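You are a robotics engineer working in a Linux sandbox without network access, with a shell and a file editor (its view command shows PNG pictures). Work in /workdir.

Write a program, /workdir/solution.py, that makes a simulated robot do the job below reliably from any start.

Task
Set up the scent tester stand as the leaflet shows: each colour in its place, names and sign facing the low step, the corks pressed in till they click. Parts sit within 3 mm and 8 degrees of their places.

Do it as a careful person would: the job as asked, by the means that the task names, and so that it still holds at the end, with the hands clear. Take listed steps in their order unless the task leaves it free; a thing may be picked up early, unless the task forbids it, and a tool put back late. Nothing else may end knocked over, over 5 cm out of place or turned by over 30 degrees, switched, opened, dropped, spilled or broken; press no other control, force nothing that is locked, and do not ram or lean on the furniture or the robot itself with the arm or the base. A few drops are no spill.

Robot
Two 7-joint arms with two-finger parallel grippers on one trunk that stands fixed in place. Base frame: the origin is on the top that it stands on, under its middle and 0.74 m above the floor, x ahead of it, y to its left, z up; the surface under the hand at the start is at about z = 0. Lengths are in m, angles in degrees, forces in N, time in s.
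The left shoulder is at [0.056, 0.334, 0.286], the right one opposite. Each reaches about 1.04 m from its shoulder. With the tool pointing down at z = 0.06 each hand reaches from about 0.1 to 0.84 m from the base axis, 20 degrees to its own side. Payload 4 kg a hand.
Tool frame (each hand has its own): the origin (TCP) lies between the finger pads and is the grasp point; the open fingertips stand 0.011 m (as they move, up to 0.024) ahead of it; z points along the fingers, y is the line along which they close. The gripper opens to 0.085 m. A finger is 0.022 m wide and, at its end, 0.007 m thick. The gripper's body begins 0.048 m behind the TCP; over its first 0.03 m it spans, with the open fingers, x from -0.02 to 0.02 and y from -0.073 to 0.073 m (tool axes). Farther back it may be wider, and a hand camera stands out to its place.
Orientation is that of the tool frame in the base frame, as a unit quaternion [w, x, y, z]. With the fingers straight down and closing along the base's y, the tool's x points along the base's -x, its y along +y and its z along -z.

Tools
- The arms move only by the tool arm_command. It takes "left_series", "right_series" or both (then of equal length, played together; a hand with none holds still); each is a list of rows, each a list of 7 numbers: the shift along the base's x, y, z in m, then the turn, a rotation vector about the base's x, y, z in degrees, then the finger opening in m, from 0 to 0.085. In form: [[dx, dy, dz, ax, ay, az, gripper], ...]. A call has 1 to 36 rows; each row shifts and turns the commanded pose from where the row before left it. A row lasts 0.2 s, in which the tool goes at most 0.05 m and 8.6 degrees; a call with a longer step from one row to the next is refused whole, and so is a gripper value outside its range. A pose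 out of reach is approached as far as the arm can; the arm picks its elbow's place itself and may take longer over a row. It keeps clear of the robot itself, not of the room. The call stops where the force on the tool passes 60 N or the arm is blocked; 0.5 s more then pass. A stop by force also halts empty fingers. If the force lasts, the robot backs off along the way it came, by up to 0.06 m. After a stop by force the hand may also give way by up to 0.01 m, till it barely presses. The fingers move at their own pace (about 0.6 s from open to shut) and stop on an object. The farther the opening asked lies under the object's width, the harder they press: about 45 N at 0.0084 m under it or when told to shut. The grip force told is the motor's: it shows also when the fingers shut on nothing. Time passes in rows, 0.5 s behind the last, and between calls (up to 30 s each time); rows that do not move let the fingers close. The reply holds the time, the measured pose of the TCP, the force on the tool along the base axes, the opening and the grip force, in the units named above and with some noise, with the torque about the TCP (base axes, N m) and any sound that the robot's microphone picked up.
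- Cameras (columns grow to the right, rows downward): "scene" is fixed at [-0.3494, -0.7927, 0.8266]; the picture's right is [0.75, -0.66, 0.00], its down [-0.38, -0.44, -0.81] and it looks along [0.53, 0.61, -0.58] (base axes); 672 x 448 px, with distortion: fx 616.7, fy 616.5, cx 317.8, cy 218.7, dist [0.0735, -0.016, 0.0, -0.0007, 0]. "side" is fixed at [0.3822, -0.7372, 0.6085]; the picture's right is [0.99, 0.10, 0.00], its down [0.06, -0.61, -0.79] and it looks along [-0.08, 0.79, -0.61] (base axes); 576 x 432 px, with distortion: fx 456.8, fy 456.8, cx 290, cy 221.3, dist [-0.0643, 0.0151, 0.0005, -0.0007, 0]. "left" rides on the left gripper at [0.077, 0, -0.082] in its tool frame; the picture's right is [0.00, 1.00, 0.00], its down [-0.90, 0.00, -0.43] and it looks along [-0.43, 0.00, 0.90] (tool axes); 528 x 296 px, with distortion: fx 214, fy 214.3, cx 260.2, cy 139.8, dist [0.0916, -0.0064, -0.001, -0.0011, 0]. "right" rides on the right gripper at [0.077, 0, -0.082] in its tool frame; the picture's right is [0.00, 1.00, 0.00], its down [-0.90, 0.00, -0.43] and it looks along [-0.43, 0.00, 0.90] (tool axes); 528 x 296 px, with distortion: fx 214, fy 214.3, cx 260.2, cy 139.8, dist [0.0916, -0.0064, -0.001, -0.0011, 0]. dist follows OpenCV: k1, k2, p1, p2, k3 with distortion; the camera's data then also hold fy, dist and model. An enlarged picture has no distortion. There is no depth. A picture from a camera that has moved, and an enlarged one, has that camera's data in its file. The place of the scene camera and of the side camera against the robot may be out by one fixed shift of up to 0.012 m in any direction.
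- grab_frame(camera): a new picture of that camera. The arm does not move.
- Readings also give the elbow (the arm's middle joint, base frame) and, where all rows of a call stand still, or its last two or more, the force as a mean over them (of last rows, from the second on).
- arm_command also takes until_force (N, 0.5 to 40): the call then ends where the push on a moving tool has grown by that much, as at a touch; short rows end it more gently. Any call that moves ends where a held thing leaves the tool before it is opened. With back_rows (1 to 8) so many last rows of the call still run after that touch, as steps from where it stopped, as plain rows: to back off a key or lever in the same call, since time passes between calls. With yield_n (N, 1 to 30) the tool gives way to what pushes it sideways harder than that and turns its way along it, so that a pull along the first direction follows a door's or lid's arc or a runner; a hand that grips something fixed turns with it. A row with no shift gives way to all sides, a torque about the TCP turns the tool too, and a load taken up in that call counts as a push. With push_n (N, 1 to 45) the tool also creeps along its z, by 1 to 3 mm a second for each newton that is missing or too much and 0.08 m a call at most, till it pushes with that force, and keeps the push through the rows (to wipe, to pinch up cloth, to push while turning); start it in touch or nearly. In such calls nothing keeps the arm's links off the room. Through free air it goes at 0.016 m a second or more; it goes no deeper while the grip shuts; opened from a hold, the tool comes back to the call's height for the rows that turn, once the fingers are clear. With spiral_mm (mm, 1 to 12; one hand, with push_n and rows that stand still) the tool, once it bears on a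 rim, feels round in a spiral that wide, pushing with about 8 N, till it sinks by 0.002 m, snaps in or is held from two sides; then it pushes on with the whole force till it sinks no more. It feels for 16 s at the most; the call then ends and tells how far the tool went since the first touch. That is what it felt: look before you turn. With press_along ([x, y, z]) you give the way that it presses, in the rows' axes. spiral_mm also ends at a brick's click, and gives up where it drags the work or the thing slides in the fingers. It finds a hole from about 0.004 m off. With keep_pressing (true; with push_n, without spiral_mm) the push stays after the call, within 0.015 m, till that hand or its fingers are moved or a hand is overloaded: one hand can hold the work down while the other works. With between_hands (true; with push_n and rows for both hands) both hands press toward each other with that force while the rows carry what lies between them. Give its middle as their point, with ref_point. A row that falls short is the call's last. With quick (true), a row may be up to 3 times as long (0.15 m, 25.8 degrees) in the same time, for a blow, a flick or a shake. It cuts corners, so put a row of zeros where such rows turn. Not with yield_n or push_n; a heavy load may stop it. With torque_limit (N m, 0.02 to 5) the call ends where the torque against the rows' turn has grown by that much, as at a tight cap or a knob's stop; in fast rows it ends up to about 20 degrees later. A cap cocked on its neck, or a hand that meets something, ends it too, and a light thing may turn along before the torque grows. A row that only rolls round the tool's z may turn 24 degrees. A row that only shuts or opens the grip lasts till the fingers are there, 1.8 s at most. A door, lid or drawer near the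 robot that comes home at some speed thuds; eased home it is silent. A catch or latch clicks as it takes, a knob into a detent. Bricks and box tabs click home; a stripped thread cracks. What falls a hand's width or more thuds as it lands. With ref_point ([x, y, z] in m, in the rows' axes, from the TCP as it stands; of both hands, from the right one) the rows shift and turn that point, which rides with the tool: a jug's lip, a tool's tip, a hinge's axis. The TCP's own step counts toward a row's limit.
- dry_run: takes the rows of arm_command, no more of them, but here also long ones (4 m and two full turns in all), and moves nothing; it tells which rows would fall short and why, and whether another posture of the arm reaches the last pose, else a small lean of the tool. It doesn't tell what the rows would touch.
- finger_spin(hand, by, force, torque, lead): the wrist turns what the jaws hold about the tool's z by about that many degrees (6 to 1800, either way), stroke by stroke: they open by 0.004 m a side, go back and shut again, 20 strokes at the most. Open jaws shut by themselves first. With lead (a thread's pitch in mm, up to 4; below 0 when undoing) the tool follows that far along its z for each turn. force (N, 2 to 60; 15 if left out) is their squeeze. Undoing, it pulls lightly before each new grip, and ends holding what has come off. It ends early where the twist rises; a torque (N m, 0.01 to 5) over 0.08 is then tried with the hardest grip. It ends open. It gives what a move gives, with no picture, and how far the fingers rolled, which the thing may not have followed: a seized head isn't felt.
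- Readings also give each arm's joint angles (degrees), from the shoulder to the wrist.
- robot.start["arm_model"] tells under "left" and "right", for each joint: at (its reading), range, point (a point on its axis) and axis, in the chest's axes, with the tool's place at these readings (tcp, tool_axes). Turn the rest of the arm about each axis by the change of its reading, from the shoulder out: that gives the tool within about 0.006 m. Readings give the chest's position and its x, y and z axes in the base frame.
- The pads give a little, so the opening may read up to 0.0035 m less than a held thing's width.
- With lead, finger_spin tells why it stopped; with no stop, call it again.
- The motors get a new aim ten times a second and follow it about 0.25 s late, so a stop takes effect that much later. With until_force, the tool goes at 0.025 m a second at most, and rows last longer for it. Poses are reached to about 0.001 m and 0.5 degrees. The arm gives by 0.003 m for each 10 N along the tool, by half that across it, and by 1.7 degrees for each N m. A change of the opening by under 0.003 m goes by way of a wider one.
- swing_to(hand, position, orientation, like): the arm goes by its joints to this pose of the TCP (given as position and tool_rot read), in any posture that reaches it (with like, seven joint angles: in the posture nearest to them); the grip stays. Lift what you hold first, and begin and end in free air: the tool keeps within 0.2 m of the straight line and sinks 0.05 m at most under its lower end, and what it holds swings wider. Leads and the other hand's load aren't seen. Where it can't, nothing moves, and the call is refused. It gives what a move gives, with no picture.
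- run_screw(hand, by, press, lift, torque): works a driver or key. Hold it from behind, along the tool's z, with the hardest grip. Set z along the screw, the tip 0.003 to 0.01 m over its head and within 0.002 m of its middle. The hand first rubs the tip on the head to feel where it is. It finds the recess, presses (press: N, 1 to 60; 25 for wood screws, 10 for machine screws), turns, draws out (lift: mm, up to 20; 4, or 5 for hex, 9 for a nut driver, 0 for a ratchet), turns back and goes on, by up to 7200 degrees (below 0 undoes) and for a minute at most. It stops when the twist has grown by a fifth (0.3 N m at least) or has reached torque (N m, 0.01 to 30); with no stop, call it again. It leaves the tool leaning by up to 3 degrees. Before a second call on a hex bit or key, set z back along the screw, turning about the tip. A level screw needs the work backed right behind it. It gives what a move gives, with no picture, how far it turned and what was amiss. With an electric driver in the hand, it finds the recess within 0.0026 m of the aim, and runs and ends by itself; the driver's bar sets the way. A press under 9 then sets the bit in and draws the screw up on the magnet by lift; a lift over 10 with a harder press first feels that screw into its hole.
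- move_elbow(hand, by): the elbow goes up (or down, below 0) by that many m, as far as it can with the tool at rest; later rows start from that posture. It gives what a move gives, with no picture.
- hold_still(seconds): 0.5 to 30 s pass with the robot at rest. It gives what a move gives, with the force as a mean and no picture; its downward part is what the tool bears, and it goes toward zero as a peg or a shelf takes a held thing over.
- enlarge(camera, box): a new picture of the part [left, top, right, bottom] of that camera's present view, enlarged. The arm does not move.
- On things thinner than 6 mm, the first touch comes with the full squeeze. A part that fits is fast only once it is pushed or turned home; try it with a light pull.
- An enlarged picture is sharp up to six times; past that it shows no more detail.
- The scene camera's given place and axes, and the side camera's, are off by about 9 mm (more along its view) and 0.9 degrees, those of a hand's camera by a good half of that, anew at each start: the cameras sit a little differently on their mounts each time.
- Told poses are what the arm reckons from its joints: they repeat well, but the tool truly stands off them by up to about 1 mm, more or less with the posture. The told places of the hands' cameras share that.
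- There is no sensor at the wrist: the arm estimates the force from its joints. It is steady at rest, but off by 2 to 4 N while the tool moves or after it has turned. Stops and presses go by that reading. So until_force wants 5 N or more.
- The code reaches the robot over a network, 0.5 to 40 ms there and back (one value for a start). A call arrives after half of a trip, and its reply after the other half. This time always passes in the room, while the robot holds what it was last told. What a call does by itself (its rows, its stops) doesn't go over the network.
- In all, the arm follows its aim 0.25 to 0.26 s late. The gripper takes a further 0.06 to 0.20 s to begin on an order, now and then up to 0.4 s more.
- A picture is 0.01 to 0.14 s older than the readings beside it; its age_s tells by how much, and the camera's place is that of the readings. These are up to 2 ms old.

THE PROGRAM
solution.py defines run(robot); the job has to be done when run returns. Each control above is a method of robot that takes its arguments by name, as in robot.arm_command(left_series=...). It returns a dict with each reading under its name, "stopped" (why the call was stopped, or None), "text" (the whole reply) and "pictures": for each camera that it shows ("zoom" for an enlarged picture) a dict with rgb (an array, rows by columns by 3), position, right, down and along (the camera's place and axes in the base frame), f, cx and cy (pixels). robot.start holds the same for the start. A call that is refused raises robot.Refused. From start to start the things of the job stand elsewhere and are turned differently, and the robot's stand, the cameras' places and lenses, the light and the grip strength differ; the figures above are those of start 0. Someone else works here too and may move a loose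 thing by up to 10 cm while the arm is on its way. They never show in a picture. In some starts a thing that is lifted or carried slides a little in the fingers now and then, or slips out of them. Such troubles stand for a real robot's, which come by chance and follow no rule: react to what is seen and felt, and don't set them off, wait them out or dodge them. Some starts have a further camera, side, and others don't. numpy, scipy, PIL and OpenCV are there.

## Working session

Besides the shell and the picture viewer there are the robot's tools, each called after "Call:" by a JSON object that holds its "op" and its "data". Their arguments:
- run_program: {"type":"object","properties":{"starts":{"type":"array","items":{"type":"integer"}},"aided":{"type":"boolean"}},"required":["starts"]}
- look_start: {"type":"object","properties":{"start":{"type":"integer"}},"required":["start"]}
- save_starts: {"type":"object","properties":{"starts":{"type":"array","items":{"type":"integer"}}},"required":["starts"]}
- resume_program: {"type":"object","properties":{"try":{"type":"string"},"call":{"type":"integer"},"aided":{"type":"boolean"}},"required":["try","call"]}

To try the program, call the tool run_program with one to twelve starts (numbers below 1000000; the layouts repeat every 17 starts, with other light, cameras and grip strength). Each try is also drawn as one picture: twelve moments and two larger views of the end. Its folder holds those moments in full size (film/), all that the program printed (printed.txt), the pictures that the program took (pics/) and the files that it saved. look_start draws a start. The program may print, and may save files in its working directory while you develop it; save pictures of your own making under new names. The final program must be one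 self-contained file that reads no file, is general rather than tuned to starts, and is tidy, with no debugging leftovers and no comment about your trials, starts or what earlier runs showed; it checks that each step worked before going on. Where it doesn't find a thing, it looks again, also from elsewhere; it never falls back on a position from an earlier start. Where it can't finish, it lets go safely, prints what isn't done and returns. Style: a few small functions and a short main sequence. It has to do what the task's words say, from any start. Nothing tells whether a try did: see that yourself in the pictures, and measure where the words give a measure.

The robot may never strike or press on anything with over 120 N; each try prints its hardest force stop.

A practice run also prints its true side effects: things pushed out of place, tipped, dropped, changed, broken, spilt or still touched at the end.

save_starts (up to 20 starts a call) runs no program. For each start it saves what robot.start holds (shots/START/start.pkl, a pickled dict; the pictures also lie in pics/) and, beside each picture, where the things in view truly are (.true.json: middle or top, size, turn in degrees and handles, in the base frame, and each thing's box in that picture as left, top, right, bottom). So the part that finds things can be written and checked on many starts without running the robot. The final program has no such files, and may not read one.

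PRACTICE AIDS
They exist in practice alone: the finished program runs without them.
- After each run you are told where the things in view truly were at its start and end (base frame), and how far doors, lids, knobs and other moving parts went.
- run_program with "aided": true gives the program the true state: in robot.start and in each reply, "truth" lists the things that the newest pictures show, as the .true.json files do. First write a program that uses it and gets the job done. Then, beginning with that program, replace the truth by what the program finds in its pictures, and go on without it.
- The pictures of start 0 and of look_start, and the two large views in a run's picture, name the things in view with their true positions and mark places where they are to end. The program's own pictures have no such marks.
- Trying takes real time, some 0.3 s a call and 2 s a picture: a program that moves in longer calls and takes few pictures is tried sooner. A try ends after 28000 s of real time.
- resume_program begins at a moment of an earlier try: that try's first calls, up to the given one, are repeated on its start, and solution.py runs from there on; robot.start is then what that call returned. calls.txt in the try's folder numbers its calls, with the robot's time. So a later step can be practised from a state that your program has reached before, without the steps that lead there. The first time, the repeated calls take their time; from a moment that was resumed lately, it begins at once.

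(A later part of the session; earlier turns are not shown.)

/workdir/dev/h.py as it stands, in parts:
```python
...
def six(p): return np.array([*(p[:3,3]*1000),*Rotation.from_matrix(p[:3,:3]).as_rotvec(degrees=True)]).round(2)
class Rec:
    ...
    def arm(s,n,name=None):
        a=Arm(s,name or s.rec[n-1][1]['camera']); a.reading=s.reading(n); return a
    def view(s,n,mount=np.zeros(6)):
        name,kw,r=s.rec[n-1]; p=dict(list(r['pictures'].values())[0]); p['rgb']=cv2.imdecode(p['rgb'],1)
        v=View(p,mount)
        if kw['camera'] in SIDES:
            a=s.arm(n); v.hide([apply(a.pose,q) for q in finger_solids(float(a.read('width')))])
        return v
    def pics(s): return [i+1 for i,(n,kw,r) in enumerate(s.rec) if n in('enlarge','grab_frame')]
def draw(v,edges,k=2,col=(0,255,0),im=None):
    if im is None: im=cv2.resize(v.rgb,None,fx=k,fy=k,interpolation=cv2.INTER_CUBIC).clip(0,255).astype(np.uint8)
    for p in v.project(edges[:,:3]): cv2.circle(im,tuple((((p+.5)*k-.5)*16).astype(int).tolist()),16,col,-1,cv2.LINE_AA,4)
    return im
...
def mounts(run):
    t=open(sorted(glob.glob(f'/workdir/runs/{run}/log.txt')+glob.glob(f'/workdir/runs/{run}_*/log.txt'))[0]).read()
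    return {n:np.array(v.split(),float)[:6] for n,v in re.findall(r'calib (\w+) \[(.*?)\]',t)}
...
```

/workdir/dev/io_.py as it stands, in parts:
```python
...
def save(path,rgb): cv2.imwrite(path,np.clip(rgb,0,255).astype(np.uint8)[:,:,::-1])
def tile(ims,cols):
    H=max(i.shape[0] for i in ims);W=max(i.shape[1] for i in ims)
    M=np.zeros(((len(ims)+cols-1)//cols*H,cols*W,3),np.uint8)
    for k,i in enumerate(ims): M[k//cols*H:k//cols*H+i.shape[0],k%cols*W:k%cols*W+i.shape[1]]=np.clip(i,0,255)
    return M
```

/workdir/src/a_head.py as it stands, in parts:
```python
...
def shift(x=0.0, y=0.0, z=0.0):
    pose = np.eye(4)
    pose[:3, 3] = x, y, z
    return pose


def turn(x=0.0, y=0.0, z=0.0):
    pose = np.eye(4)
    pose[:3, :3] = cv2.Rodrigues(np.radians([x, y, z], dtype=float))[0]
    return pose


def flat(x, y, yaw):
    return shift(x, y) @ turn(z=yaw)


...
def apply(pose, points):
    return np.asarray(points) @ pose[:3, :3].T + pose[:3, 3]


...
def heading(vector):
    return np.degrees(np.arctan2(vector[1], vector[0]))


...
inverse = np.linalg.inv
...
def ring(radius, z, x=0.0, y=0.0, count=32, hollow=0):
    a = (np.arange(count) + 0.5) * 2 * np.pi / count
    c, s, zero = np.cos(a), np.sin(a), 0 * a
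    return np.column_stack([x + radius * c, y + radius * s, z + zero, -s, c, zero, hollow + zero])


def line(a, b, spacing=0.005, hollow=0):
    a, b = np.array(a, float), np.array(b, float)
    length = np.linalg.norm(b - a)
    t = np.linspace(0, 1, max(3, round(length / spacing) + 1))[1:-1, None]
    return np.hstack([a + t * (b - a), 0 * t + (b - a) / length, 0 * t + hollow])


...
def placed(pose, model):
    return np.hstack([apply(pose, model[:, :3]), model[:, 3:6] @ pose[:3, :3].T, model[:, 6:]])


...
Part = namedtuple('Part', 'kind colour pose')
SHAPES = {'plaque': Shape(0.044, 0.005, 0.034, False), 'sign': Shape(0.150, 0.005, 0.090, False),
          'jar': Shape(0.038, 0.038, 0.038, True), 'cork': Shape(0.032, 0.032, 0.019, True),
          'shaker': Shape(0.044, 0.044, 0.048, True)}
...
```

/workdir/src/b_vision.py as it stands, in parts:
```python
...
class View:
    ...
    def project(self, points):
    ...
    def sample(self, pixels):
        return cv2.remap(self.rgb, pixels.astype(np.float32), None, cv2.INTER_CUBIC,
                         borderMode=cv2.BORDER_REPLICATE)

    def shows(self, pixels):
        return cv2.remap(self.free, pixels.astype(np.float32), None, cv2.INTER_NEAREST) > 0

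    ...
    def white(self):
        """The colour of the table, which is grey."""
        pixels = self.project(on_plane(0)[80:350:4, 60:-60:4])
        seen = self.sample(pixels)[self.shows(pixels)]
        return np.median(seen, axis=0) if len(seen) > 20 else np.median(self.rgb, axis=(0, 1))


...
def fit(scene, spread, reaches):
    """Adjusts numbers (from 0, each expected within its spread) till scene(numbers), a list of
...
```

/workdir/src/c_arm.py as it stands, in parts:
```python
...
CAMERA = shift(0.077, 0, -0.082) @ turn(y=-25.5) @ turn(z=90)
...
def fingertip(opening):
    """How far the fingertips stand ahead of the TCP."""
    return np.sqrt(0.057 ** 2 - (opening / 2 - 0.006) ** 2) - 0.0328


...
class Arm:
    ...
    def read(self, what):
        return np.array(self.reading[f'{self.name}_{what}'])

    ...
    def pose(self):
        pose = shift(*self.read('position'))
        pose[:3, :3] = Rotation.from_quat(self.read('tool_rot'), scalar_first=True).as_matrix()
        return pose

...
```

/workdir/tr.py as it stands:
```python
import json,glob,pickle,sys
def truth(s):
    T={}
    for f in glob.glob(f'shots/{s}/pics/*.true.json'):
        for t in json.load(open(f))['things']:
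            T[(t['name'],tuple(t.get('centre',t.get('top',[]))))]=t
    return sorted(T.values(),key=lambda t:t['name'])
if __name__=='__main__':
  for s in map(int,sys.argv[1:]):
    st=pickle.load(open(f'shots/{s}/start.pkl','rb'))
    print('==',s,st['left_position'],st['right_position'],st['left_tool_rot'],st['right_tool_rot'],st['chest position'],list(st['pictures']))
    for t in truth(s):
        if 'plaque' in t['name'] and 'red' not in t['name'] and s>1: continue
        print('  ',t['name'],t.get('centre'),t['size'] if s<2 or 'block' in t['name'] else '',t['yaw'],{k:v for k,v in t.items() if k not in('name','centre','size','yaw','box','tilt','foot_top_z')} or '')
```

View /tmp/o.png

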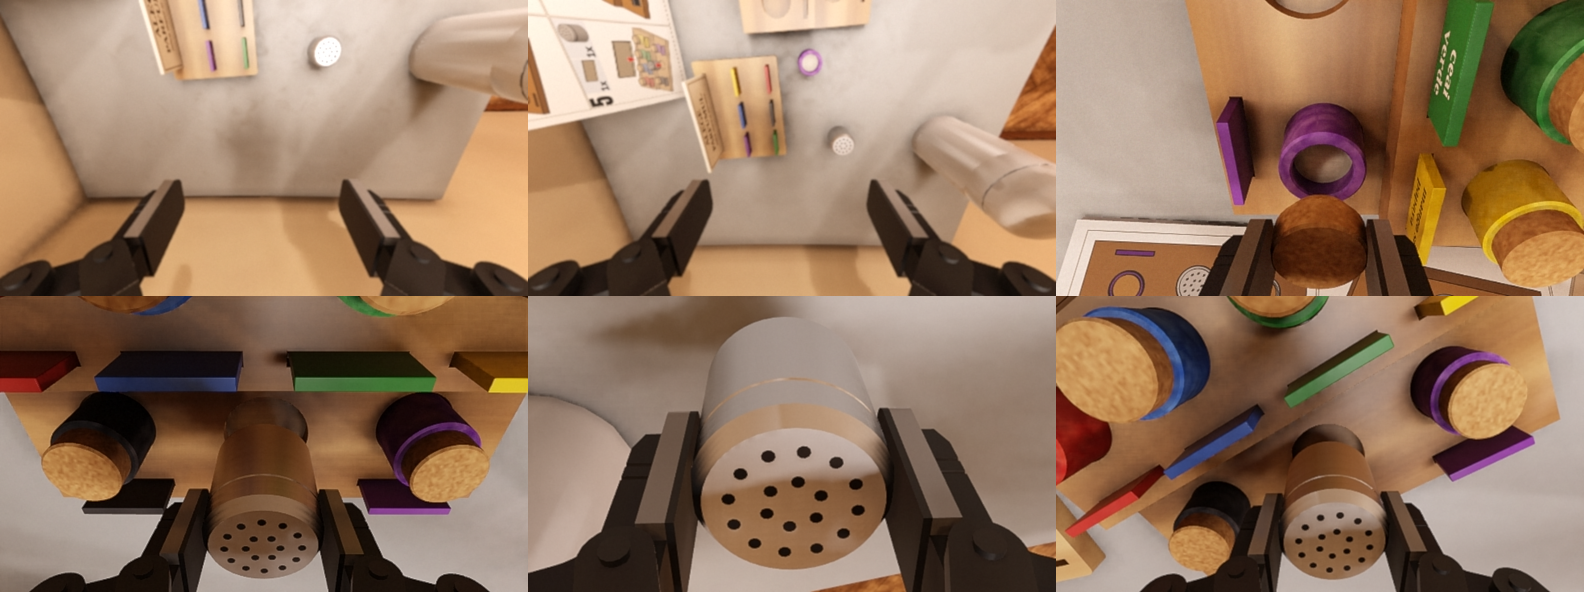

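```bash
cd /workdir; cat >> dev/h.py <<'E'
KINDS={'scent tester':'jar','name plaque':'plaque','tester sign':'sign','steel shaker':'shaker','tester cork':'cork'}
def true_parts(tl):
    out=[]
    for t in tl:
        for k,kind in KINDS.items():
            if t['name'].endswith(k):
                col=t['name'].split()[0] if kind in('jar','plaque') else None
                out.append((Part(kind,col,shift(*t['centre'])@turn(z=t['yaw'])@shift(z=-SHAPES[kind].height/2)),t))
    return out
def runs(*pre): return sorted(os.path.basename(d) for p in pre for d in glob.glob(f'/workdir/runs/{p}_*'))
E
cat > /tmp/a.py <<'E'
exec(open('dev/h.py').read())
rows=[]
for run in runs('011','012'):
    R=Rec(run); m=mounts(run)
    for n in R.pics():
        cam=R.rec[n-1][1]['camera']; v=R.view(n,m[cam]); 
        wide=R.rec[n-1][0]=='grab_frame'
        if wide and n<50: wh=v.white(); R.wh=getattr(R,'wh',{}); R.wh.setdefault(cam,[]).append(wh)
        if n<56 and not wide: continue
        wh=np.median(R.wh[cam],0)
        for p,t in true_parts(R.rec[n-1][2]['truth']):
            if t['tilt']>2 or t['foot_top_z'][0]>.04: continue
            h=SHAPES[p.kind].height
            if p.kind=='jar':
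                if n>300 and t['foot_top_z'][0]>.005: continue
                pts=ring(.016,h)[:,:3]
            elif p.kind=='plaque': pts=line((-.02,0,h-.001),(.02,0,h-.001),.002)[:,:3]
            else: pts=ring(.002 if p.kind=='sign' else .009,h)[:,:3]
            px=v.project(apply(p.pose,pts))[None]
            if v.shows(px).mean()<.9 or np.linalg.norm(p.pose[:3,3]-v.pose[:3,3])>.45: continue
            rows.append((p.kind,p.colour or p.kind,wide,np.median(v.sample(px)[0],0)/wh))
        # wood + table
        if wide and n<50:
            blk=[t for t in R.rec[n-1][2]['truth'] if 'block' in t['name']]
            if blk:
                b=flat(*blk[0]['centre'][:2],blk[0]['yaw']); px=v.project(apply(b,line((-.1,.068,.046),(.1,.068,.046))[:,:3]))[None]
                if v.shows(px).mean()>.9: rows.append(('wood','wood',wide,np.median(v.sample(px)[0],0)/wh))
    print(run,{k:np.round(v).astype(int).tolist() for k,v in R.wh.items()})
pickle.dump(rows,open('/tmp/col.pkl','wb'))
for c in ['red','yellow','green','blue','purple','black','cork','wood','sign','shaker']:
  for wide in (True,False):
    a=np.array([r[3] for r in rows if r[1]==c and r[2]==wide],np.float32)
    if not len(a): continue
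    hsv=cv2.cvtColor(a[None],cv2.COLOR_RGB2HSV)[0]; hsv[:,0]=(hsv[:,0]+30)%360-30
    q=lambda x:np.percentile(x,[2,10,50,90,98]).round(2)
    print(c,wide,len(a),'H',q(hsv[:,0]).round(),'S',q(hsv[:,1]),'V',q(hsv[:,2]))
E
python3 /tmp/a.py
```

```text
011_start1 {'left': [[170, 148, 125], [186, 165, 144], [190, 167, 144], [217, 192, 167]], 'right': [[187, 171, 157], [172, 156, 143], [176, 158, 143], [175, 149, 132]]}
012_start0 {'left': [[174, 158, 140], [171, 156, 143], [180, 162, 148], [189, 171, 158]], 'right': [[223, 210, 204], [199, 186, 181], [194, 178, 170], [192, 172, 162]]}
012_start10 {'left': [[183, 159, 133], [173, 151, 129], [181, 157, 134], [171, 148, 125]], 'right': [[213, 199, 183], [211, 195, 179], [189, 171, 154], [195, 172, 154]]}
012_start12 {'left': [[173, 139, 116], [168, 135, 113], [186, 149, 125], [181, 144, 120]], 'right': [[198, 188, 179], [201, 188, 179], [189, 170, 158], [194, 170, 154]]}
012_start14 {'left': [[194, 172, 148], [212, 187, 160], [215, 187, 160], [202, 175, 149]], 'right': [[221, 207, 191], [221, 207, 190], [215, 198, 180], [215, 190, 168]]}
012_start15 {'left': [[184, 162, 141], [191, 166, 142], [197, 170, 146], [193, 170, 149]], 'right': [[187, 178, 170], [188, 180, 171], [170, 162, 153], [162, 150, 140]]}
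012_start2 {'left': [[167, 141, 121], [180, 149, 125], [189, 152, 122], [199, 160, 131]], 'right': [[202, 187, 174], [186, 171, 159], [170, 155, 143], [171, 150, 134]]}
012_start3 {'left': [[132, 113, 92], [152, 130, 106], [160, 135, 108], [173, 146, 118]], 'right': [[183, 172, 155], [188, 175, 157], [193, 175, 154], [183, 159, 137]]}
012_start4 {'left': [[150, 125, 105], [156, 133, 116], [166, 137, 115], [178, 148, 126]], 'right': [[200, 188, 177], [195, 183, 172], [178, 166, 153], [187, 169, 156]]}
012_start5 {'left': [[191, 166, 144], [188, 162, 141], [221, 188, 164], [215, 182, 158]], 'right': [[165, 157, 147], [158, 150, 140], [157, 147, 136], [157, 143, 130]]}
012_start7 {'left': [[168, 146, 127], [193, 169, 150], [169, 147, 132], [180, 159, 140]], 'right': [[169, 157, 151], [163, 153, 147], [179, 167, 160], [159, 144, 137]]}
red True 145 H [-11.  -2.   4.   9.  11.] S [0.26 0.36 0.56 0.71 0.81] V [0.71 0.86 1.02 1.23 1.33]
red False 156 H [-2.  1.  4.  6.  8.] S [0.44 0.56 0.73 0.82 0.87] V [0.67 0.76 0.95 1.14 1.22]
yellow True 138 H [47. 50. 56. 70. 88.] S [0.23 0.37 0.61 0.77 0.83] V [0.96 1.09 1.25 1.43 1.55]
yellow False 135 H [28. 46. 53. 63. 77.] S [0.41 0.6  0.8  0.94 0.97] V [0.27 0.98 1.14 1.34 1.44]
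green True 145 H [ 89.  99. 117. 139. 149.] S [0.22 0.27 0.38 0.52 0.56] V [0.54 0.69 0.84 1.15 1.35]
green False 162 H [103. 109. 119. 134. 140.] S [0.35 0.41 0.5  0.6  0.69] V [0.36 0.51 0.77 1.06 1.15]
blue True 163 H [217. 221. 226. 233. 236.] S [0.31 0.36 0.45 0.57 0.64] V [0.71 0.81 0.96 1.44 1.64]
blue False 183 H [219. 221. 224. 226. 229.] S [0.45 0.53 0.6  0.66 0.71] V [0.45 0.64 0.97 1.31 1.5 ]
purple True 156 H [256. 263. 276. 287. 297.] S [0.27 0.32 0.4  0.54 0.58] V [0.64 0.79 1.03 1.38 1.5 ]
purple False 123 H [ -1. 268. 280. 294. 314.] S [0.23 0.46 0.55 0.62 0.65] V [0.12 0.45 0.9  1.3  1.44]
black True 147 H [-14.   6.  25. 237. 272.] S [0.02 0.04 0.1  0.3  0.46] V [0.29 0.34 0.52 0.8  0.98]
black False 126 H [-13.   8.  22. 255. 294.] S [0.03 0.04 0.19 0.44 0.83] V [0.1  0.2  0.37 0.54 0.73]
cork True 57 H [36. 37. 39. 48. 51.] S [0.29 0.31 0.49 0.52 0.54] V [0.98 1.01 1.12 1.26 1.31]
cork False 32 H [32. 32. 36. 45. 48.] S [0.34 0.35 0.53 0.6  0.64] V [0.84 0.94 1.08 1.25 1.29]
wood True 34 H [29. 31. 37. 40. 43.] S [0.14 0.2  0.38 0.49 0.54] V [0.93 0.97 1.08 1.2  1.28]
sign True 62 H [ 36.  41. 184. 206. 208.] S [0.02 0.03 0.08 0.16 0.2 ] V [1.05 1.16 1.33 1.61 1.7 ]
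sign False 16 H [ 35.  35.  41.  70. 124.] S [0.03 0.07 0.16 0.3  0.35] V [0.78 0.85 1.01 1.13 1.19]
shaker True 56 H [  6.  15. 211. 216. 217.] S [0.   0.05 0.16 0.25 0.27] V [0.95 1.01 1.49 1.85 2.1 ]
shaker False 30 H [ 20.  24.  29. 218. 295.] S [0.02 0.05 0.14 0.42 0.48] V [0.65 0.69 0.94 1.12 1.26]
```

```bash
cd /workdir; cat > /tmp/a.py <<'E'
exec(open('dev/h.py').read())
def pads(w,o,back=.036,x=.011):
    tip=fingertip(w)
    return np.vstack([line((x,s*(w/2+o),tip-.008),(x,s*(w/2+o),tip-back+.002),.001) for s in(1,-1)]+[line((x,s*(w/2+.001),tip-back),(x,s*(w/2+o),tip-back),.001) for s in(1,-1)])
ims=[]
for run in runs('011','012'):
    R=Rec(run); m=mounts(run); log=open(f'runs/{run}/log.txt').read()
    out={}
    for n in [int(k) for k in re.findall(r'(\d+)   in hand',log)][:6]:
        cam=R.rec[n-1][1]['camera']; v=R.view(n,m[cam]); v.free[:]=1; a=R.arm(n); w=float(a.read('width'))
        if w>.01: continue
        x,share=fit(lambda x:[(v,placed(a.pose@shift(0,x[0]/1000,x[2]/1000),pads(w,.0075+x[1]/1000)))],[2,1,2],[10,6,3,2])
        out.setdefault(cam,[]).append(np.append(x,share).round(2).tolist())
        if len(ims)<8 and len(out[cam])==1:
            im=draw(v,placed(a.pose@shift(0,x[0]/1000,x[2]/1000),pads(w,.0075+x[1]/1000)),3); c=(v.project(apply(a.pose,[(0,0,0)]))[0]*3).astype(int)
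            ims.append(im[max(0,c[1]-220):c[1]+200,max(0,c[0]-200):c[0]+200])
    print(run,out)
save('/tmp/o.png',tile(ims,4))
E
python3 /tmp/a.py
```

```text
Traceback (most recent call last):
  File "/tmp/a.py", line 12, in <module>
    x,share=fit(lambda x:[(v,placed(a.pose@shift(0,x[0]/1000,x[2]/1000),pads(w,.0075+x[1]/1000)))],[2,1,2],[10,6,3,2])
            ~~~^^^^^^^^^^^^^^^^^^^^^^^^^^^^^^^^^^^^^^^^^^^^^^^^^^^^^^^^^^^^^^^^^^^^^^^^^^^^^^^^^^^^^^^^^^^^^^^^^^^^^^^
  File "/workdir/src/b_vision.py", line 147, in fit
    x = least_squares(lambda x: np.append(weight * misses(x), 0.3 * x), x,
        ~~~~~~~~~~~~~^^^^^^^^^^^^^^^^^^^^^^^^^^^^^^^^^^^^^^^^^^^^^^^^^^^^^
  File "/workdir/src/b_vision.py", line 147, in <lambda>
    x = least_squares(lambda x: np.append(weight * misses(x), 0.3 * x), x,
                                                   ~~~~~~^^^
  File "/workdir/src/b_vision.py", line 144, in misses
    return np.concatenate([((view.project(edges[:, :3]) - t[0]) * t[1]).sum(axis=1)
                             ~~~~~~~~~~~~~~~~~~~~~~~~~~~^~~~~~
ValueError: operands could not be broadcast together with shapes (62,2) (60,2) 
```

View /tmp/o.png

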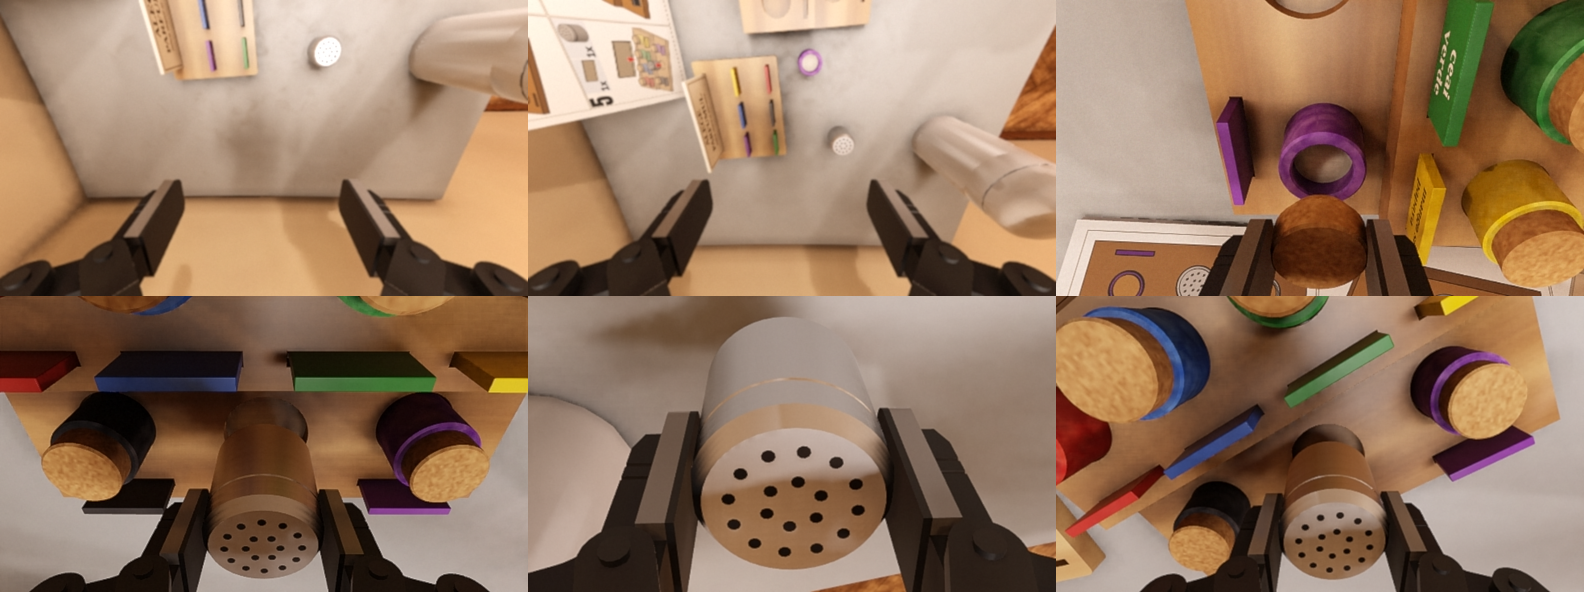

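```bash
cd /workdir; sed -i 's/line((x,s\*(w\/2+.001),tip-back),(x,s\*(w\/2+o),tip-back),.001)/line((x,s*(w\/2+.001),tip-back),(x,s*(w\/2+.007),tip-back),.001)/' /tmp/a.py; python3 /tmp/a.py 2>&1 | tail -12 | sed 's/\], \[/ | /g'
```

```text
011_start1 {'right': [[0.4, -1.06, -0.32, 1.0]], 'left': [[0.59, -1.32, -2.66, 1.0 | 0.69, -1.31, -2.64, 1.0 | 0.58, -1.28, -2.65, 1.0 | 0.54, -1.35, -0.16, 0.87 | 0.62, -1.25, -2.36, 1.0]]}
012_start0 {'right': [[0.49, -1.49, -2.91, 1.0]], 'left': [[-0.81, -1.27, -1.14, 1.0 | -0.57, -1.29, -1.32, 1.0 | -0.58, -1.31, -1.43, 1.0 | -0.67, -1.26, -1.03, 1.0 | -0.76, -1.31, -1.32, 1.0]]}
012_start10 {'right': [[1.44, -1.21, -1.48, 0.97]], 'left': [[1.38, -1.29, -1.8, 1.0 | 1.07, -1.31, -2.0, 1.0 | 0.79, -1.3, -2.18, 1.0]]}
012_start12 {'right': [[1.53, -1.28, -0.56, 1.0 | 1.55, -1.28, -1.11, 1.0 | 1.56, -1.24, -0.66, 1.0 | 1.48, -1.29, -0.52, 1.0 | 1.64, -1.24, -0.3, 1.0]], 'left': [[-0.76, -1.26, -2.79, 1.0]]}
012_start14 {'right': [[-1.02, -1.28, -1.33, 1.0 | -1.08, -1.31, -1.58, 1.0 | -0.92, -1.26, -1.02, 1.0 | -1.15, -1.28, -1.37, 1.0 | -1.3, -1.27, -1.16, 1.0 | -0.82, -1.29, -0.99, 1.0]]}
012_start15 {'right': [[-0.4, -1.15, -0.44, 1.0]], 'left': [[-0.82, -1.09, -0.19, 0.97 | -0.61, -1.11, -0.3, 0.98 | -0.39, -1.08, -0.39, 1.0 | -0.47, -1.11, -0.77, 0.97]]}
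012_start2 {'right': [[1.0, -1.11, -2.12, 1.0 | -0.79, -0.95, -0.89, 1.0 | -0.96, -1.0, -1.36, 0.98 | -0.81, -0.95, -0.85, 1.0]], 'left': [[0.81, -1.2, -1.67, 0.98 | 1.15, -1.17, -1.23, 1.0]]}
012_start3 {'right': [[-0.76, -1.24, -0.48, 1.0 | -0.67, -1.3, -1.08, 1.0 | 1.13, -1.22, -0.2, 1.0]], 'left': [[-0.58, -1.29, -2.04, 1.0 | -0.55, -1.28, -2.05, 1.0]]}
012_start4 {'right': [[-0.85, -1.27, -3.05, 1.0]], 'left': [[-0.56, -1.29, -2.5, 1.0 | -0.43, -1.25, -2.35, 0.98 | -0.38, -1.27, -2.32, 1.0 | -0.43, -1.27, -2.33, 1.0 | -0.44, -1.21, -1.89, 0.98]]}
012_start5 {'right': [[-1.35, -1.37, -2.83, 1.0 | -0.6, -1.34, -2.52, 0.95]], 'left': [[0.04, -1.31, -2.86, 0.98 | -0.2, -1.32, -2.94, 0.98 | -0.23, -1.28, -2.6, 0.97 | -0.01, -1.31, -2.97, 1.0]]}
012_start7 {'left': [[-0.39, -1.37, -0.97, 1.0 | -0.54, -1.33, -0.62, 1.0 | -0.3, -1.36, -0.84, 1.0 | -0.32, -1.35, -1.25, 1.0 | -0.46, -1.32, -0.6, 1.0 | -0.28, -1.34, -0.77, 1.0]]}
```

```bash
cd /workdir; cat > /tmp/a.py <<'E'
exec(open('dev/h.py').read())
def pads(w,o,back=.0375,x=.011):
    tip=fingertip(w)
    return np.vstack([line((x,s*(w/2+o),tip-.008),(x,s*(w/2+o),tip-back+.002),.001) for s in(1,-1)]+[line((x,s*(w/2+.001),tip-back),(x,s*(w/2+.006),tip-back),.001) for s in(1,-1)])
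for run in ('012_start2','012_start3'):
    R=Rec(run); m=mounts(run); log=open(f'runs/{run}/log.txt').read()
    for n in [k for k in R.pics() if 56<k<330 and R.rec[k-1][0]=='enlarge']:
        cam=R.rec[n-1][1]['camera']; v=R.view(n,m[cam]); v.free[:]=1; a=R.arm(n); w=float(a.read('width'))
        if cam!='right': continue
        x,share=fit(lambda x:[(v,placed(a.pose@shift(0,x[0]/1000,x[2]/1000),pads(w,.0063+x[1]/1000)))],[2,.3,2],[10,6,3,2])
        print(n,w,round(heading(a.pose[:,0])),a.pose[:3,3],six(inverse(a.pose@CAMERA)@v.told),x.round(2),round(share,2))
E
python3 /tmp/a.py 2>&1 | tail -42
```

```text
123 0.0121 -175 [0.306 0.129 0.144] [-1.03 -0.76  0.8  -0.06  0.11  0.01] [-0.63  0.41  0.  ] 1.0
127 0.0121 98 [0.33  0.294 0.112] [-0.87  0.73  1.35  0.19  0.03  0.07] [-0.69  0.16 -0.  ] 1.0
133 0.0048 98 [0.328 0.294 0.112] [-0.88  0.87  1.3   0.16  0.02  0.06] [-0.74 -0.03 -1.05] 0.98
137 0.0048 -175 [0.362 0.134 0.117] [-1.14 -0.59  0.77 -0.08  0.04  0.07] [-0.96  0.2   0.16] 1.0
143 0.0121 -175 [0.363 0.134 0.146] [-1.19 -1.14  0.67 -0.03  0.07  0.05] [-0.9   0.49 -0.  ] 0.96
147 0.0121 98 [0.268 0.347 0.112] [-0.94  0.74  1.11  0.1   0.1   0.03] [-0.62  0.14 -0.  ] 1.0
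153 0.0048 98 [0.266 0.347 0.112] [-0.84  0.67  1.3   0.08  0.09  0.04] [-0.55 -0.03 -0.98] 1.0
160 0.0048 -175 [0.199 0.036 0.093] [-1.01 -1.02  0.64 -0.09  0.05  0.11] [-0.8   0.24  0.67] 1.0
166 0.0121 -175 [0.199 0.036 0.118] [-1.13 -0.68  0.74 -0.06  0.11  0.14] [-0.79  0.4  -0.  ] 1.0
219 0.0488 -30 [0.074 0.212 0.103] [ 1.31 -0.36  0.97  0.11 -0.11 -0.05] [1.29 0.47 0.  ] 0.91
225 0.0381 -30 [0.075 0.211 0.103] [ 1.25 -0.31  0.98  0.02 -0.13 -0.06] [ 1.24 -0.1   0.25] 0.92
230 0.0381 -55 [0.239 0.16  0.113] [ 1.23 -0.71  0.55 -0.11 -0.13  0.06] [1.05 0.17 0.26] 1.0
236 0.0488 -55 [0.239 0.16  0.138] [ 1.26 -0.46  0.42  0.03 -0.11  0.04] [ 1.21  0.77 -0.  ] 0.96
289 0.0488 90 [ 0.547 -0.248  0.101] [-0.42  0.69  1.46  0.09 -0.01  0.15] [-0.33  0.08 -0.  ] 1.0
295 0.0376 90 [ 0.549 -0.249  0.101] [-0.61  0.49  1.47 -0.01  0.03  0.11] [-0.43 -0.2  -0.79] 1.0
300 0.0376 110 [0.196 0.076 0.088] [-0.91  0.36  1.22  0.09  0.04  0.13] [-0.8   0.01 -0.5 ] 1.0
306 0.0488 110 [0.195 0.076 0.113] [-0.92  0.6   1.15  0.07 -0.01  0.08] [-0.82  0.23 -0.  ] 1.0
310 0.0488 90 [ 0.29  -0.058  0.101] [-0.57  0.74  1.1   0.19 -0.    0.13] [-0.48  0.2  -0.  ] 1.0
316 0.0381 90 [ 0.288 -0.057  0.101] [-0.17  0.92  1.19  0.14 -0.03  0.12] [-0.11 -0.45 -1.12] 1.0
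320 0.0381 95 [0.351 0.09  0.088] [-0.61  0.32  1.62  0.06  0.02  0.09] [-0.52 -0.3  -0.3 ] 1.0
326 0.0488 95 [0.352 0.088 0.113] [-0.97  0.52  1.23  0.17  0.01  0.03] [-0.82  0.29 -0.  ] 0.97
59 0.0115 -100 [0.286 0.218 0.112] [ 0.32  0.25  1.24 -0.01 -0.08  0.01] [0.44 0.23 0.  ] 1.0
65 0.0048 -101 [0.287 0.219 0.112] [ 0.25  0.77  1.27  0.02 -0.02 -0.05] [ 0.52 -0.21 -0.14] 1.0
69 0.0048 0 [0.287 0.037 0.117] [-0.88 -0.13  0.65  0.11 -0.03  0.04] [-0.76 -0.05  1.02] 1.0
76 0.012 0 [0.286 0.033 0.141] [-0.78 -0.05  0.85  0.05  0.03  0.16] [-0.52  0.27 -0.  ] 1.0
80 0.012 -100 [0.35  0.268 0.112] [-0.01  0.37  0.95  0.04 -0.05  0.  ] [ 0.17  0.19 -0.  ] 1.0
86 0.0048 -101 [0.351 0.269 0.112] [ 0.64  0.29  1.14  0.02 -0.1   0.11] [ 0.69 -0.14  0.48] 1.0
92 0.0048 0 [0.35  0.037 0.117] [-0.97  0.41  0.69  0.13  0.06  0.07] [-0.67 -0.1   0.42] 1.0
98 0.012 0 [0.349 0.036 0.142] [-0.74 -0.18  0.74  0.1  -0.04  0.09] [-0.59  0.32 -0.  ] 1.0
103 0.012 80 [0.307 0.336 0.112] [-0.71 -1.07  0.2   0.05  0.12  0.05] [-0.23  0.49 -0.  ] 1.0
189 0.0123 80 [0.297 0.277 0.112] [-0.31 -0.98  0.42 -0.02  0.03  0.04] [ 0.    0.48 -0.  ] 1.0
195 0.0048 80 [0.297 0.278 0.112] [-0.64 -1.11  0.36 -0.07  0.01  0.03] [-0.35  0.04  1.79] 1.0
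200 0.0048 -180 [ 0.302 -0.049  0.093] [ 0.96 -0.5   0.77 -0.04 -0.06  0.01] [ 1.13 -0.02  1.3 ] 1.0
206 0.012 -180 [ 0.303 -0.048  0.121] [ 0.81 -0.09  0.56  0.01 -0.03 -0.02] [ 1.06  0.29 -0.  ] 1.0
237 0.0487 0 [ 0.444 -0.378  0.101] [-0.94 -0.34  0.94  0.06  0.02  0.01] [-0.54  0.51  0.  ] 1.0
243 0.0381 0 [ 0.444 -0.38   0.101] [-0.94  0.09  0.65  0.12 -0.    0.03] [-0.63 -0.38  0.93] 0.98
248 0.0381 75 [0.286 0.075 0.112] [-0.58 -1.04  0.2  -0.04  0.07  0.14] [-0.27  0.02  1.88] 0.98
254 0.0487 75 [0.288 0.075 0.137] [-0.5  -0.7   0.45  0.07  0.05  0.12] [-0.15  0.66 -0.  ] 1.0
258 0.0487 30 [ 0.448 -0.2    0.101] [-0.91 -0.45  0.44  0.07  0.05  0.09] [-0.51  0.55 -0.  ] 1.0
264 0.0375 30 [ 0.449 -0.2    0.101] [-1.08 -0.67  0.67  0.03  0.04  0.09] [-0.73  0.23  1.57] 1.0
268 0.0375 60 [0.349 0.076 0.112] [-0.46 -1.14  0.62 -0.07  0.01  0.05] [-0.21  0.39  2.07] 1.0
274 0.0487 60 [0.349 0.075 0.137] [-0.43 -1.05  0.31  0.08 -0.04  0.06] [-0.23  0.95  0.  ] 0.98
```

```bash
cd /workdir; cat > /tmp/a.py <<'E'
exec(open('dev/h.py').read())
best={}
for run in ('012_start0','012_start3','012_start14','011_start1','012_start7'):
    R=Rec(run); m=mounts(run)
    for n in R.pics():
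        if R.rec[n-1][0]!='enlarge': continue
        v=R.view(n,m[R.rec[n-1][1]['camera']])
        for p,t in true_parts(R.rec[n-1][2]['truth']):
            if SHAPES[p.kind].round or t['tilt']>1: continue
            L,W,H,_=SHAPES[p.kind]
            x,z=np.meshgrid(np.linspace(-L/2*1.1,L/2*1.1,242),np.linspace(H*1.05,-H*.05,187))
            pts=apply(p.pose,np.dstack([x,0*x-W/2,z])); px=v.project(pts)
            eye=(inverse(p.pose)@v.pose)[:3,3]-(0,0,H/2); d=np.linalg.norm(eye)
            q=-eye[1]/d*v.data['f']/d*(v.shows(px).mean()>.97)
            if q>best.get((p.kind,p.colour),(0,))[0]: best[p.kind,p.colour]=q,v.sample(px)
save('/tmp/o.png',tile([b[1] for b in best.values()],4)); print({k:round(b[0]) for k,b in best.items()})
E
python3 /tmp/a.py
```

```text
{('plaque', 'yellow'): 1188, ('plaque', 'red'): 1177, ('plaque', 'purple'): 931, ('plaque', 'blue'): 1464, ('plaque', 'black'): 830, ('sign', None): 11, ('plaque', 'green'): 441}
```

View /tmp/o.png

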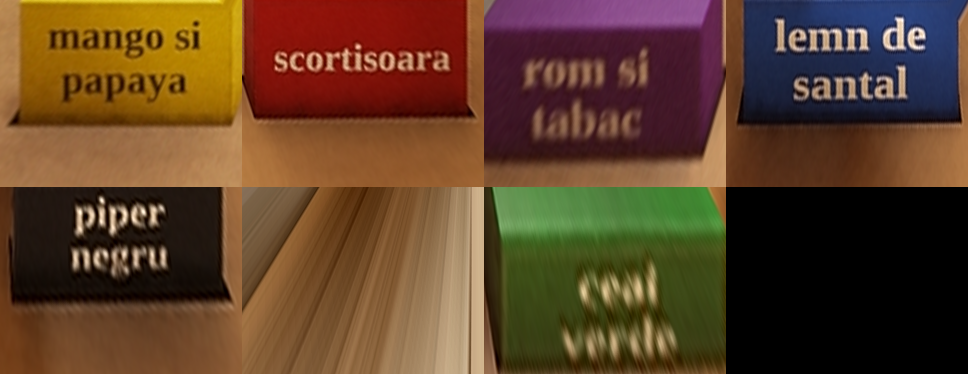

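```bash
cd /workdir; ls; wc -l src/*.py dev/*.py; cat src/a_head.py
```

```text
__pycache__
build.sh
dev
ev.sh
mont.py
pics
runs
shots
solution.py
src
start0
tr.py
  167 src/a_head.py
  212 src/b_vision.py
  196 src/c_arm.py
  118 src/d_bench.py
  219 src/e_job.py
   54 dev/explore1.py
   24 dev/explore2.py
   47 dev/h.py
   15 dev/io_.py
   43 dev/kin.py
   69 dev/tail.py
   57 dev/v0.py
 1221 total
"""Sets up the scent tester stand as its leaflet shows. Lengths are in m, angles in degrees.

A pose is a 4 x 4 matrix. A part's own frame lies in the middle of its underside, with z up;
the writing on a plate, and the block's low step, face its -y.
"""
import itertools
import re
from collections import namedtuple

import cv2
import numpy as np
from scipy import fft, ndimage
from scipy.optimize import least_squares, linear_sum_assignment
from scipy.spatial.transform import Rotation

# ---------------------------------------------------------------- geometry


def shift(x=0.0, y=0.0, z=0.0):
    pose = np.eye(4)
    pose[:3, 3] = x, y, z
    return pose


def turn(x=0.0, y=0.0, z=0.0):
    pose = np.eye(4)
    pose[:3, :3] = cv2.Rodrigues(np.radians([x, y, z], dtype=float))[0]
    return pose


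def flat(x, y, yaw):
    return shift(x, y) @ turn(z=yaw)


def nudge(step):
    """A small change of pose: three shifts in mm, then a rotation vector."""
    return shift(*np.asarray(step[:3]) / 1000) @ turn(*step[3:])


def apply(pose, points):
    return np.asarray(points) @ pose[:3, :3].T + pose[:3, 3]


def wrap(angle):
    return (angle + 180) % 360 - 180


def heading(vector):
    return np.degrees(np.arctan2(vector[1], vector[0]))


def gap(a, b):
    """The level distance between two poses."""
    return np.linalg.norm(a[:2, 3] - b[:2, 3])


def corners(xs, ys, zs):
    return np.array(list(itertools.product(xs, ys, zs)), float)


inverse = np.linalg.inv

# ---------------------------------------------------------------- edge models
# A model has a row for each edge point: its place, the edge's direction, and 1 where the
# surface on the edge's right is known to be the brighter one.


def ring(radius, z, x=0.0, y=0.0, count=32, hollow=0):
    a = (np.arange(count) + 0.5) * 2 * np.pi / count
    c, s, zero = np.cos(a), np.sin(a), 0 * a
    return np.column_stack([x + radius * c, y + radius * s, z + zero, -s, c, zero, hollow + zero])


def line(a, b, spacing=0.005, hollow=0):
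    a, b = np.array(a, float), np.array(b, float)
    length = np.linalg.norm(b - a)
    t = np.linspace(0, 1, max(3, round(length / spacing) + 1))[1:-1, None]
    return np.hstack([a + t * (b - a), 0 * t + (b - a) / length, 0 * t + hollow])


def rectangle(width, depth, z, x=0.0, y=0.0, spacing=0.005, hollow=0):
    ends = [(x + i * width / 2, y + j * depth / 2, z) for i, j in ((1, -1), (1, 1), (-1, 1), (-1, -1))]
    return np.vstack([line(ends[k - 1], ends[k], spacing, hollow) for k in range(4)])


def placed(pose, model):
    return np.hstack([apply(pose, model[:, :3]), model[:, 3:6] @ pose[:3, :3].T, model[:, 6:]])


# ---------------------------------------------------------------- the kit

Shape = namedtuple('Shape', 'length width height round')
Solid = namedtuple('Solid', 'pose shape')
Part = namedtuple('Part', 'kind colour pose')
SHAPES = {'plaque': Shape(0.044, 0.005, 0.034, False), 'sign': Shape(0.150, 0.005, 0.090, False),
          'jar': Shape(0.038, 0.038, 0.038, True), 'cork': Shape(0.032, 0.032, 0.019, True),
          'shaker': Shape(0.044, 0.044, 0.048, True)}
# Radius and height of a round part's edges: the wall's upper end, its lower end, those on the top.
RINGS = {'jar': [(0.019, 0.0378), (0.0188, 0.0012), (0.0133, 0.038)],
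         'cork': [(0.0159, 0.0188), (0.0158, 0.0074)],
         'shaker': [(0.022, 0.0442), (0.022, 0.0006), (0.019, 0.048)]}
GRIP_DEPTH = {'plaque': 0.012, 'sign': 0.026, 'jar': 0.02, 'cork': 0.0095, 'shaker': 0.022}
HUES = {'red': 4, 'cork': 37, 'yellow': 57, 'green': 120, 'blue': 223, 'purple': 280}
HIGH, LOW, HOLE, PLUG = 0.046, 0.022, 0.010, 0.007
# The leaflet's plan, in the block's frame: x, the jar's y, the plaque's y and the step's height.
PLAN = {'red': (-0.093, 0.043, 0.003, HIGH), 'blue': (-0.031, 0.043, 0.003, HIGH),
        'green': (0.031, 0.043, 0.003, HIGH), 'yellow': (0.093, 0.043, 0.003, HIGH),
        'black': (-0.078, -0.041, -0.081, LOW), 'purple': (0.078, -0.041, -0.081, LOW)}
SIGN_Y, SHAKER_Y = 0.081, -0.047
SEATS = {('sign', None): shift(0, SIGN_Y, HIGH - HOLE), ('shaker', None): shift(0, SHAKER_Y, LOW - HOLE)}
for _colour, (_x, _jar_y, _plaque_y, _z) in PLAN.items():
    SEATS['plaque', _colour] = shift(_x, _plaque_y, _z - HOLE)
    SEATS['jar', _colour] = shift(_x, _jar_y, _z - HOLE)
    SEATS['cork', _colour] = shift(_x, _jar_y, _z - HOLE + SHAPES['jar'].height - PLUG)
RACK_SLOTS = [shift(x, y, 0.006) for y in (-0.055, 0.0) for x in (0.06, 0.0, -0.06)]
RACK_SIGN = shift(0, 0.055, 0.006)

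BLOCK_SOLIDS = [Solid(shift(), Shape(0.256, 0.188, LOW, False)), Solid(shift(y=0.042), Shape(0.256, 0.104, HIGH, False))]
RACK_SOLIDS = [Solid(shift(), Shape(0.188, 0.143, 0.018, False))]
LEAFLET_SOLIDS = [Solid(turn(x=-30) @ shift(y=0.085), Shape(0.42, 0.17, 0.3, False))]
# What stands round the leaflet: the next kit's leaflet, the wall behind and the wall on the left.
ROOM_SOLIDS = [Solid(shift(0.76) @ LEAFLET_SOLIDS[0].pose, LEAFLET_SOLIDS[0].shape),
               Solid(shift(y=0.285), Shape(2, 0.2, 1, False)), Solid(shift(-0.69), Shape(0.2, 2, 1, False))]

BLOCK_EDGES = np.vstack(
    [ring(0.0196, z, x, y, 24, 1) for x, y, _, z in PLAN.values()]
    + [rectangle(0.0452, 0.0059, z, x, y, hollow=1) for x, _, y, z in PLAN.values()]
    + [ring(0.0226, LOW, 0, SHAKER_Y, 24, 1), rectangle(0.1512, 0.0059, HIGH, 0, SIGN_Y, 0.008, 1),
       rectangle(0.256, 0.104, HIGH, 0, 0.042, 0.01), line((-0.128, -0.094, LOW), (0.128, -0.094, LOW), 0.01)]
    + [line((x, -0.094, LOW), (x, -0.01, LOW), 0.01) for x in (-0.128, 0.128)])
RACK_EDGES = np.vstack(
    [rectangle(0.188, 0.143, 0.018, spacing=0.01), placed(RACK_SIGN, rectangle(0.15, 0.005, 0.09, spacing=0.01))]
    + [placed(slot, rectangle(0.044, 0.005, 0.034, spacing=0.008)) for slot in RACK_SLOTS])
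LEAFLET_LINES = placed(shift(z=0.002) @ turn(x=-30), np.vstack([line((a, 0, z), (b, 0, z), 0.01) for a, b, z in (
    (-0.21, 0.21, 0), (0.057, 0.196, 0.0125), (0.057, 0.196, 0.114), (-0.2, 0.2, 0.138))]))
LEAFLET_EDGES = np.vstack([LEAFLET_LINES] + [line((x, 0, 0.002), (x, 0.15, 0.262), 0.01) for x in (-0.21, 0.21)])


def outline(kind, eye):
    """A part's edges that show from the eye, all in the part's frame."""
    length, width, height, is_round = SHAPES[kind]
    if not is_round:
        ends = corners((-length / 2, length / 2), (-width / 2, width / 2), (0, height))
        facing = (eye - ends) * (ends - (0, 0, height / 2)) > 0
        return np.vstack([line(ends[i], ends[i + bit], 0.0015 if bit != 2 else 0.0006)
                          for axis, bit in enumerate((4, 2, 1)) for i in range(8)
                          if not i & bit and np.delete(facing[i], axis).any()])
    (radius, top), (_, bottom) = RINGS[kind][:2]
    upper, lower, *on_top = (ring(r, z, count=48) for r, z in RINGS[kind])
    near = (eye[:2] - upper[:, :2]) @ eye[:2] < eye[:2] @ eye[:2] - radius ** 2
    edges = [upper[near | (eye[2] > top)], lower[near | (eye[2] < bottom)]] + on_top * int(eye[2] > top)
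    if np.hypot(*eye[:2]) > radius:
        for side in (1, -1):
            touch = turn(z=heading(eye) + side * np.degrees(np.arccos(radius / np.hypot(*eye[:2]))))
            edges.append(placed(touch, line((radius, 0, bottom), (radius, 0, top), 0.0025)))
    return np.vstack(edges)


def hull(solid):
    """Points that span a solid."""
    length, width, height, is_round = solid.shape
    plan = ring(length / 2, 0, count=12)[:, :3] if is_round else corners((-length / 2, length / 2), (-width / 2, width / 2), (0,))
    return apply(solid.pose, np.vstack([plan, plan + (0, 0, height)]))


def solid_of(part):
    return Solid(part.pose, SHAPES[part.kind])
```

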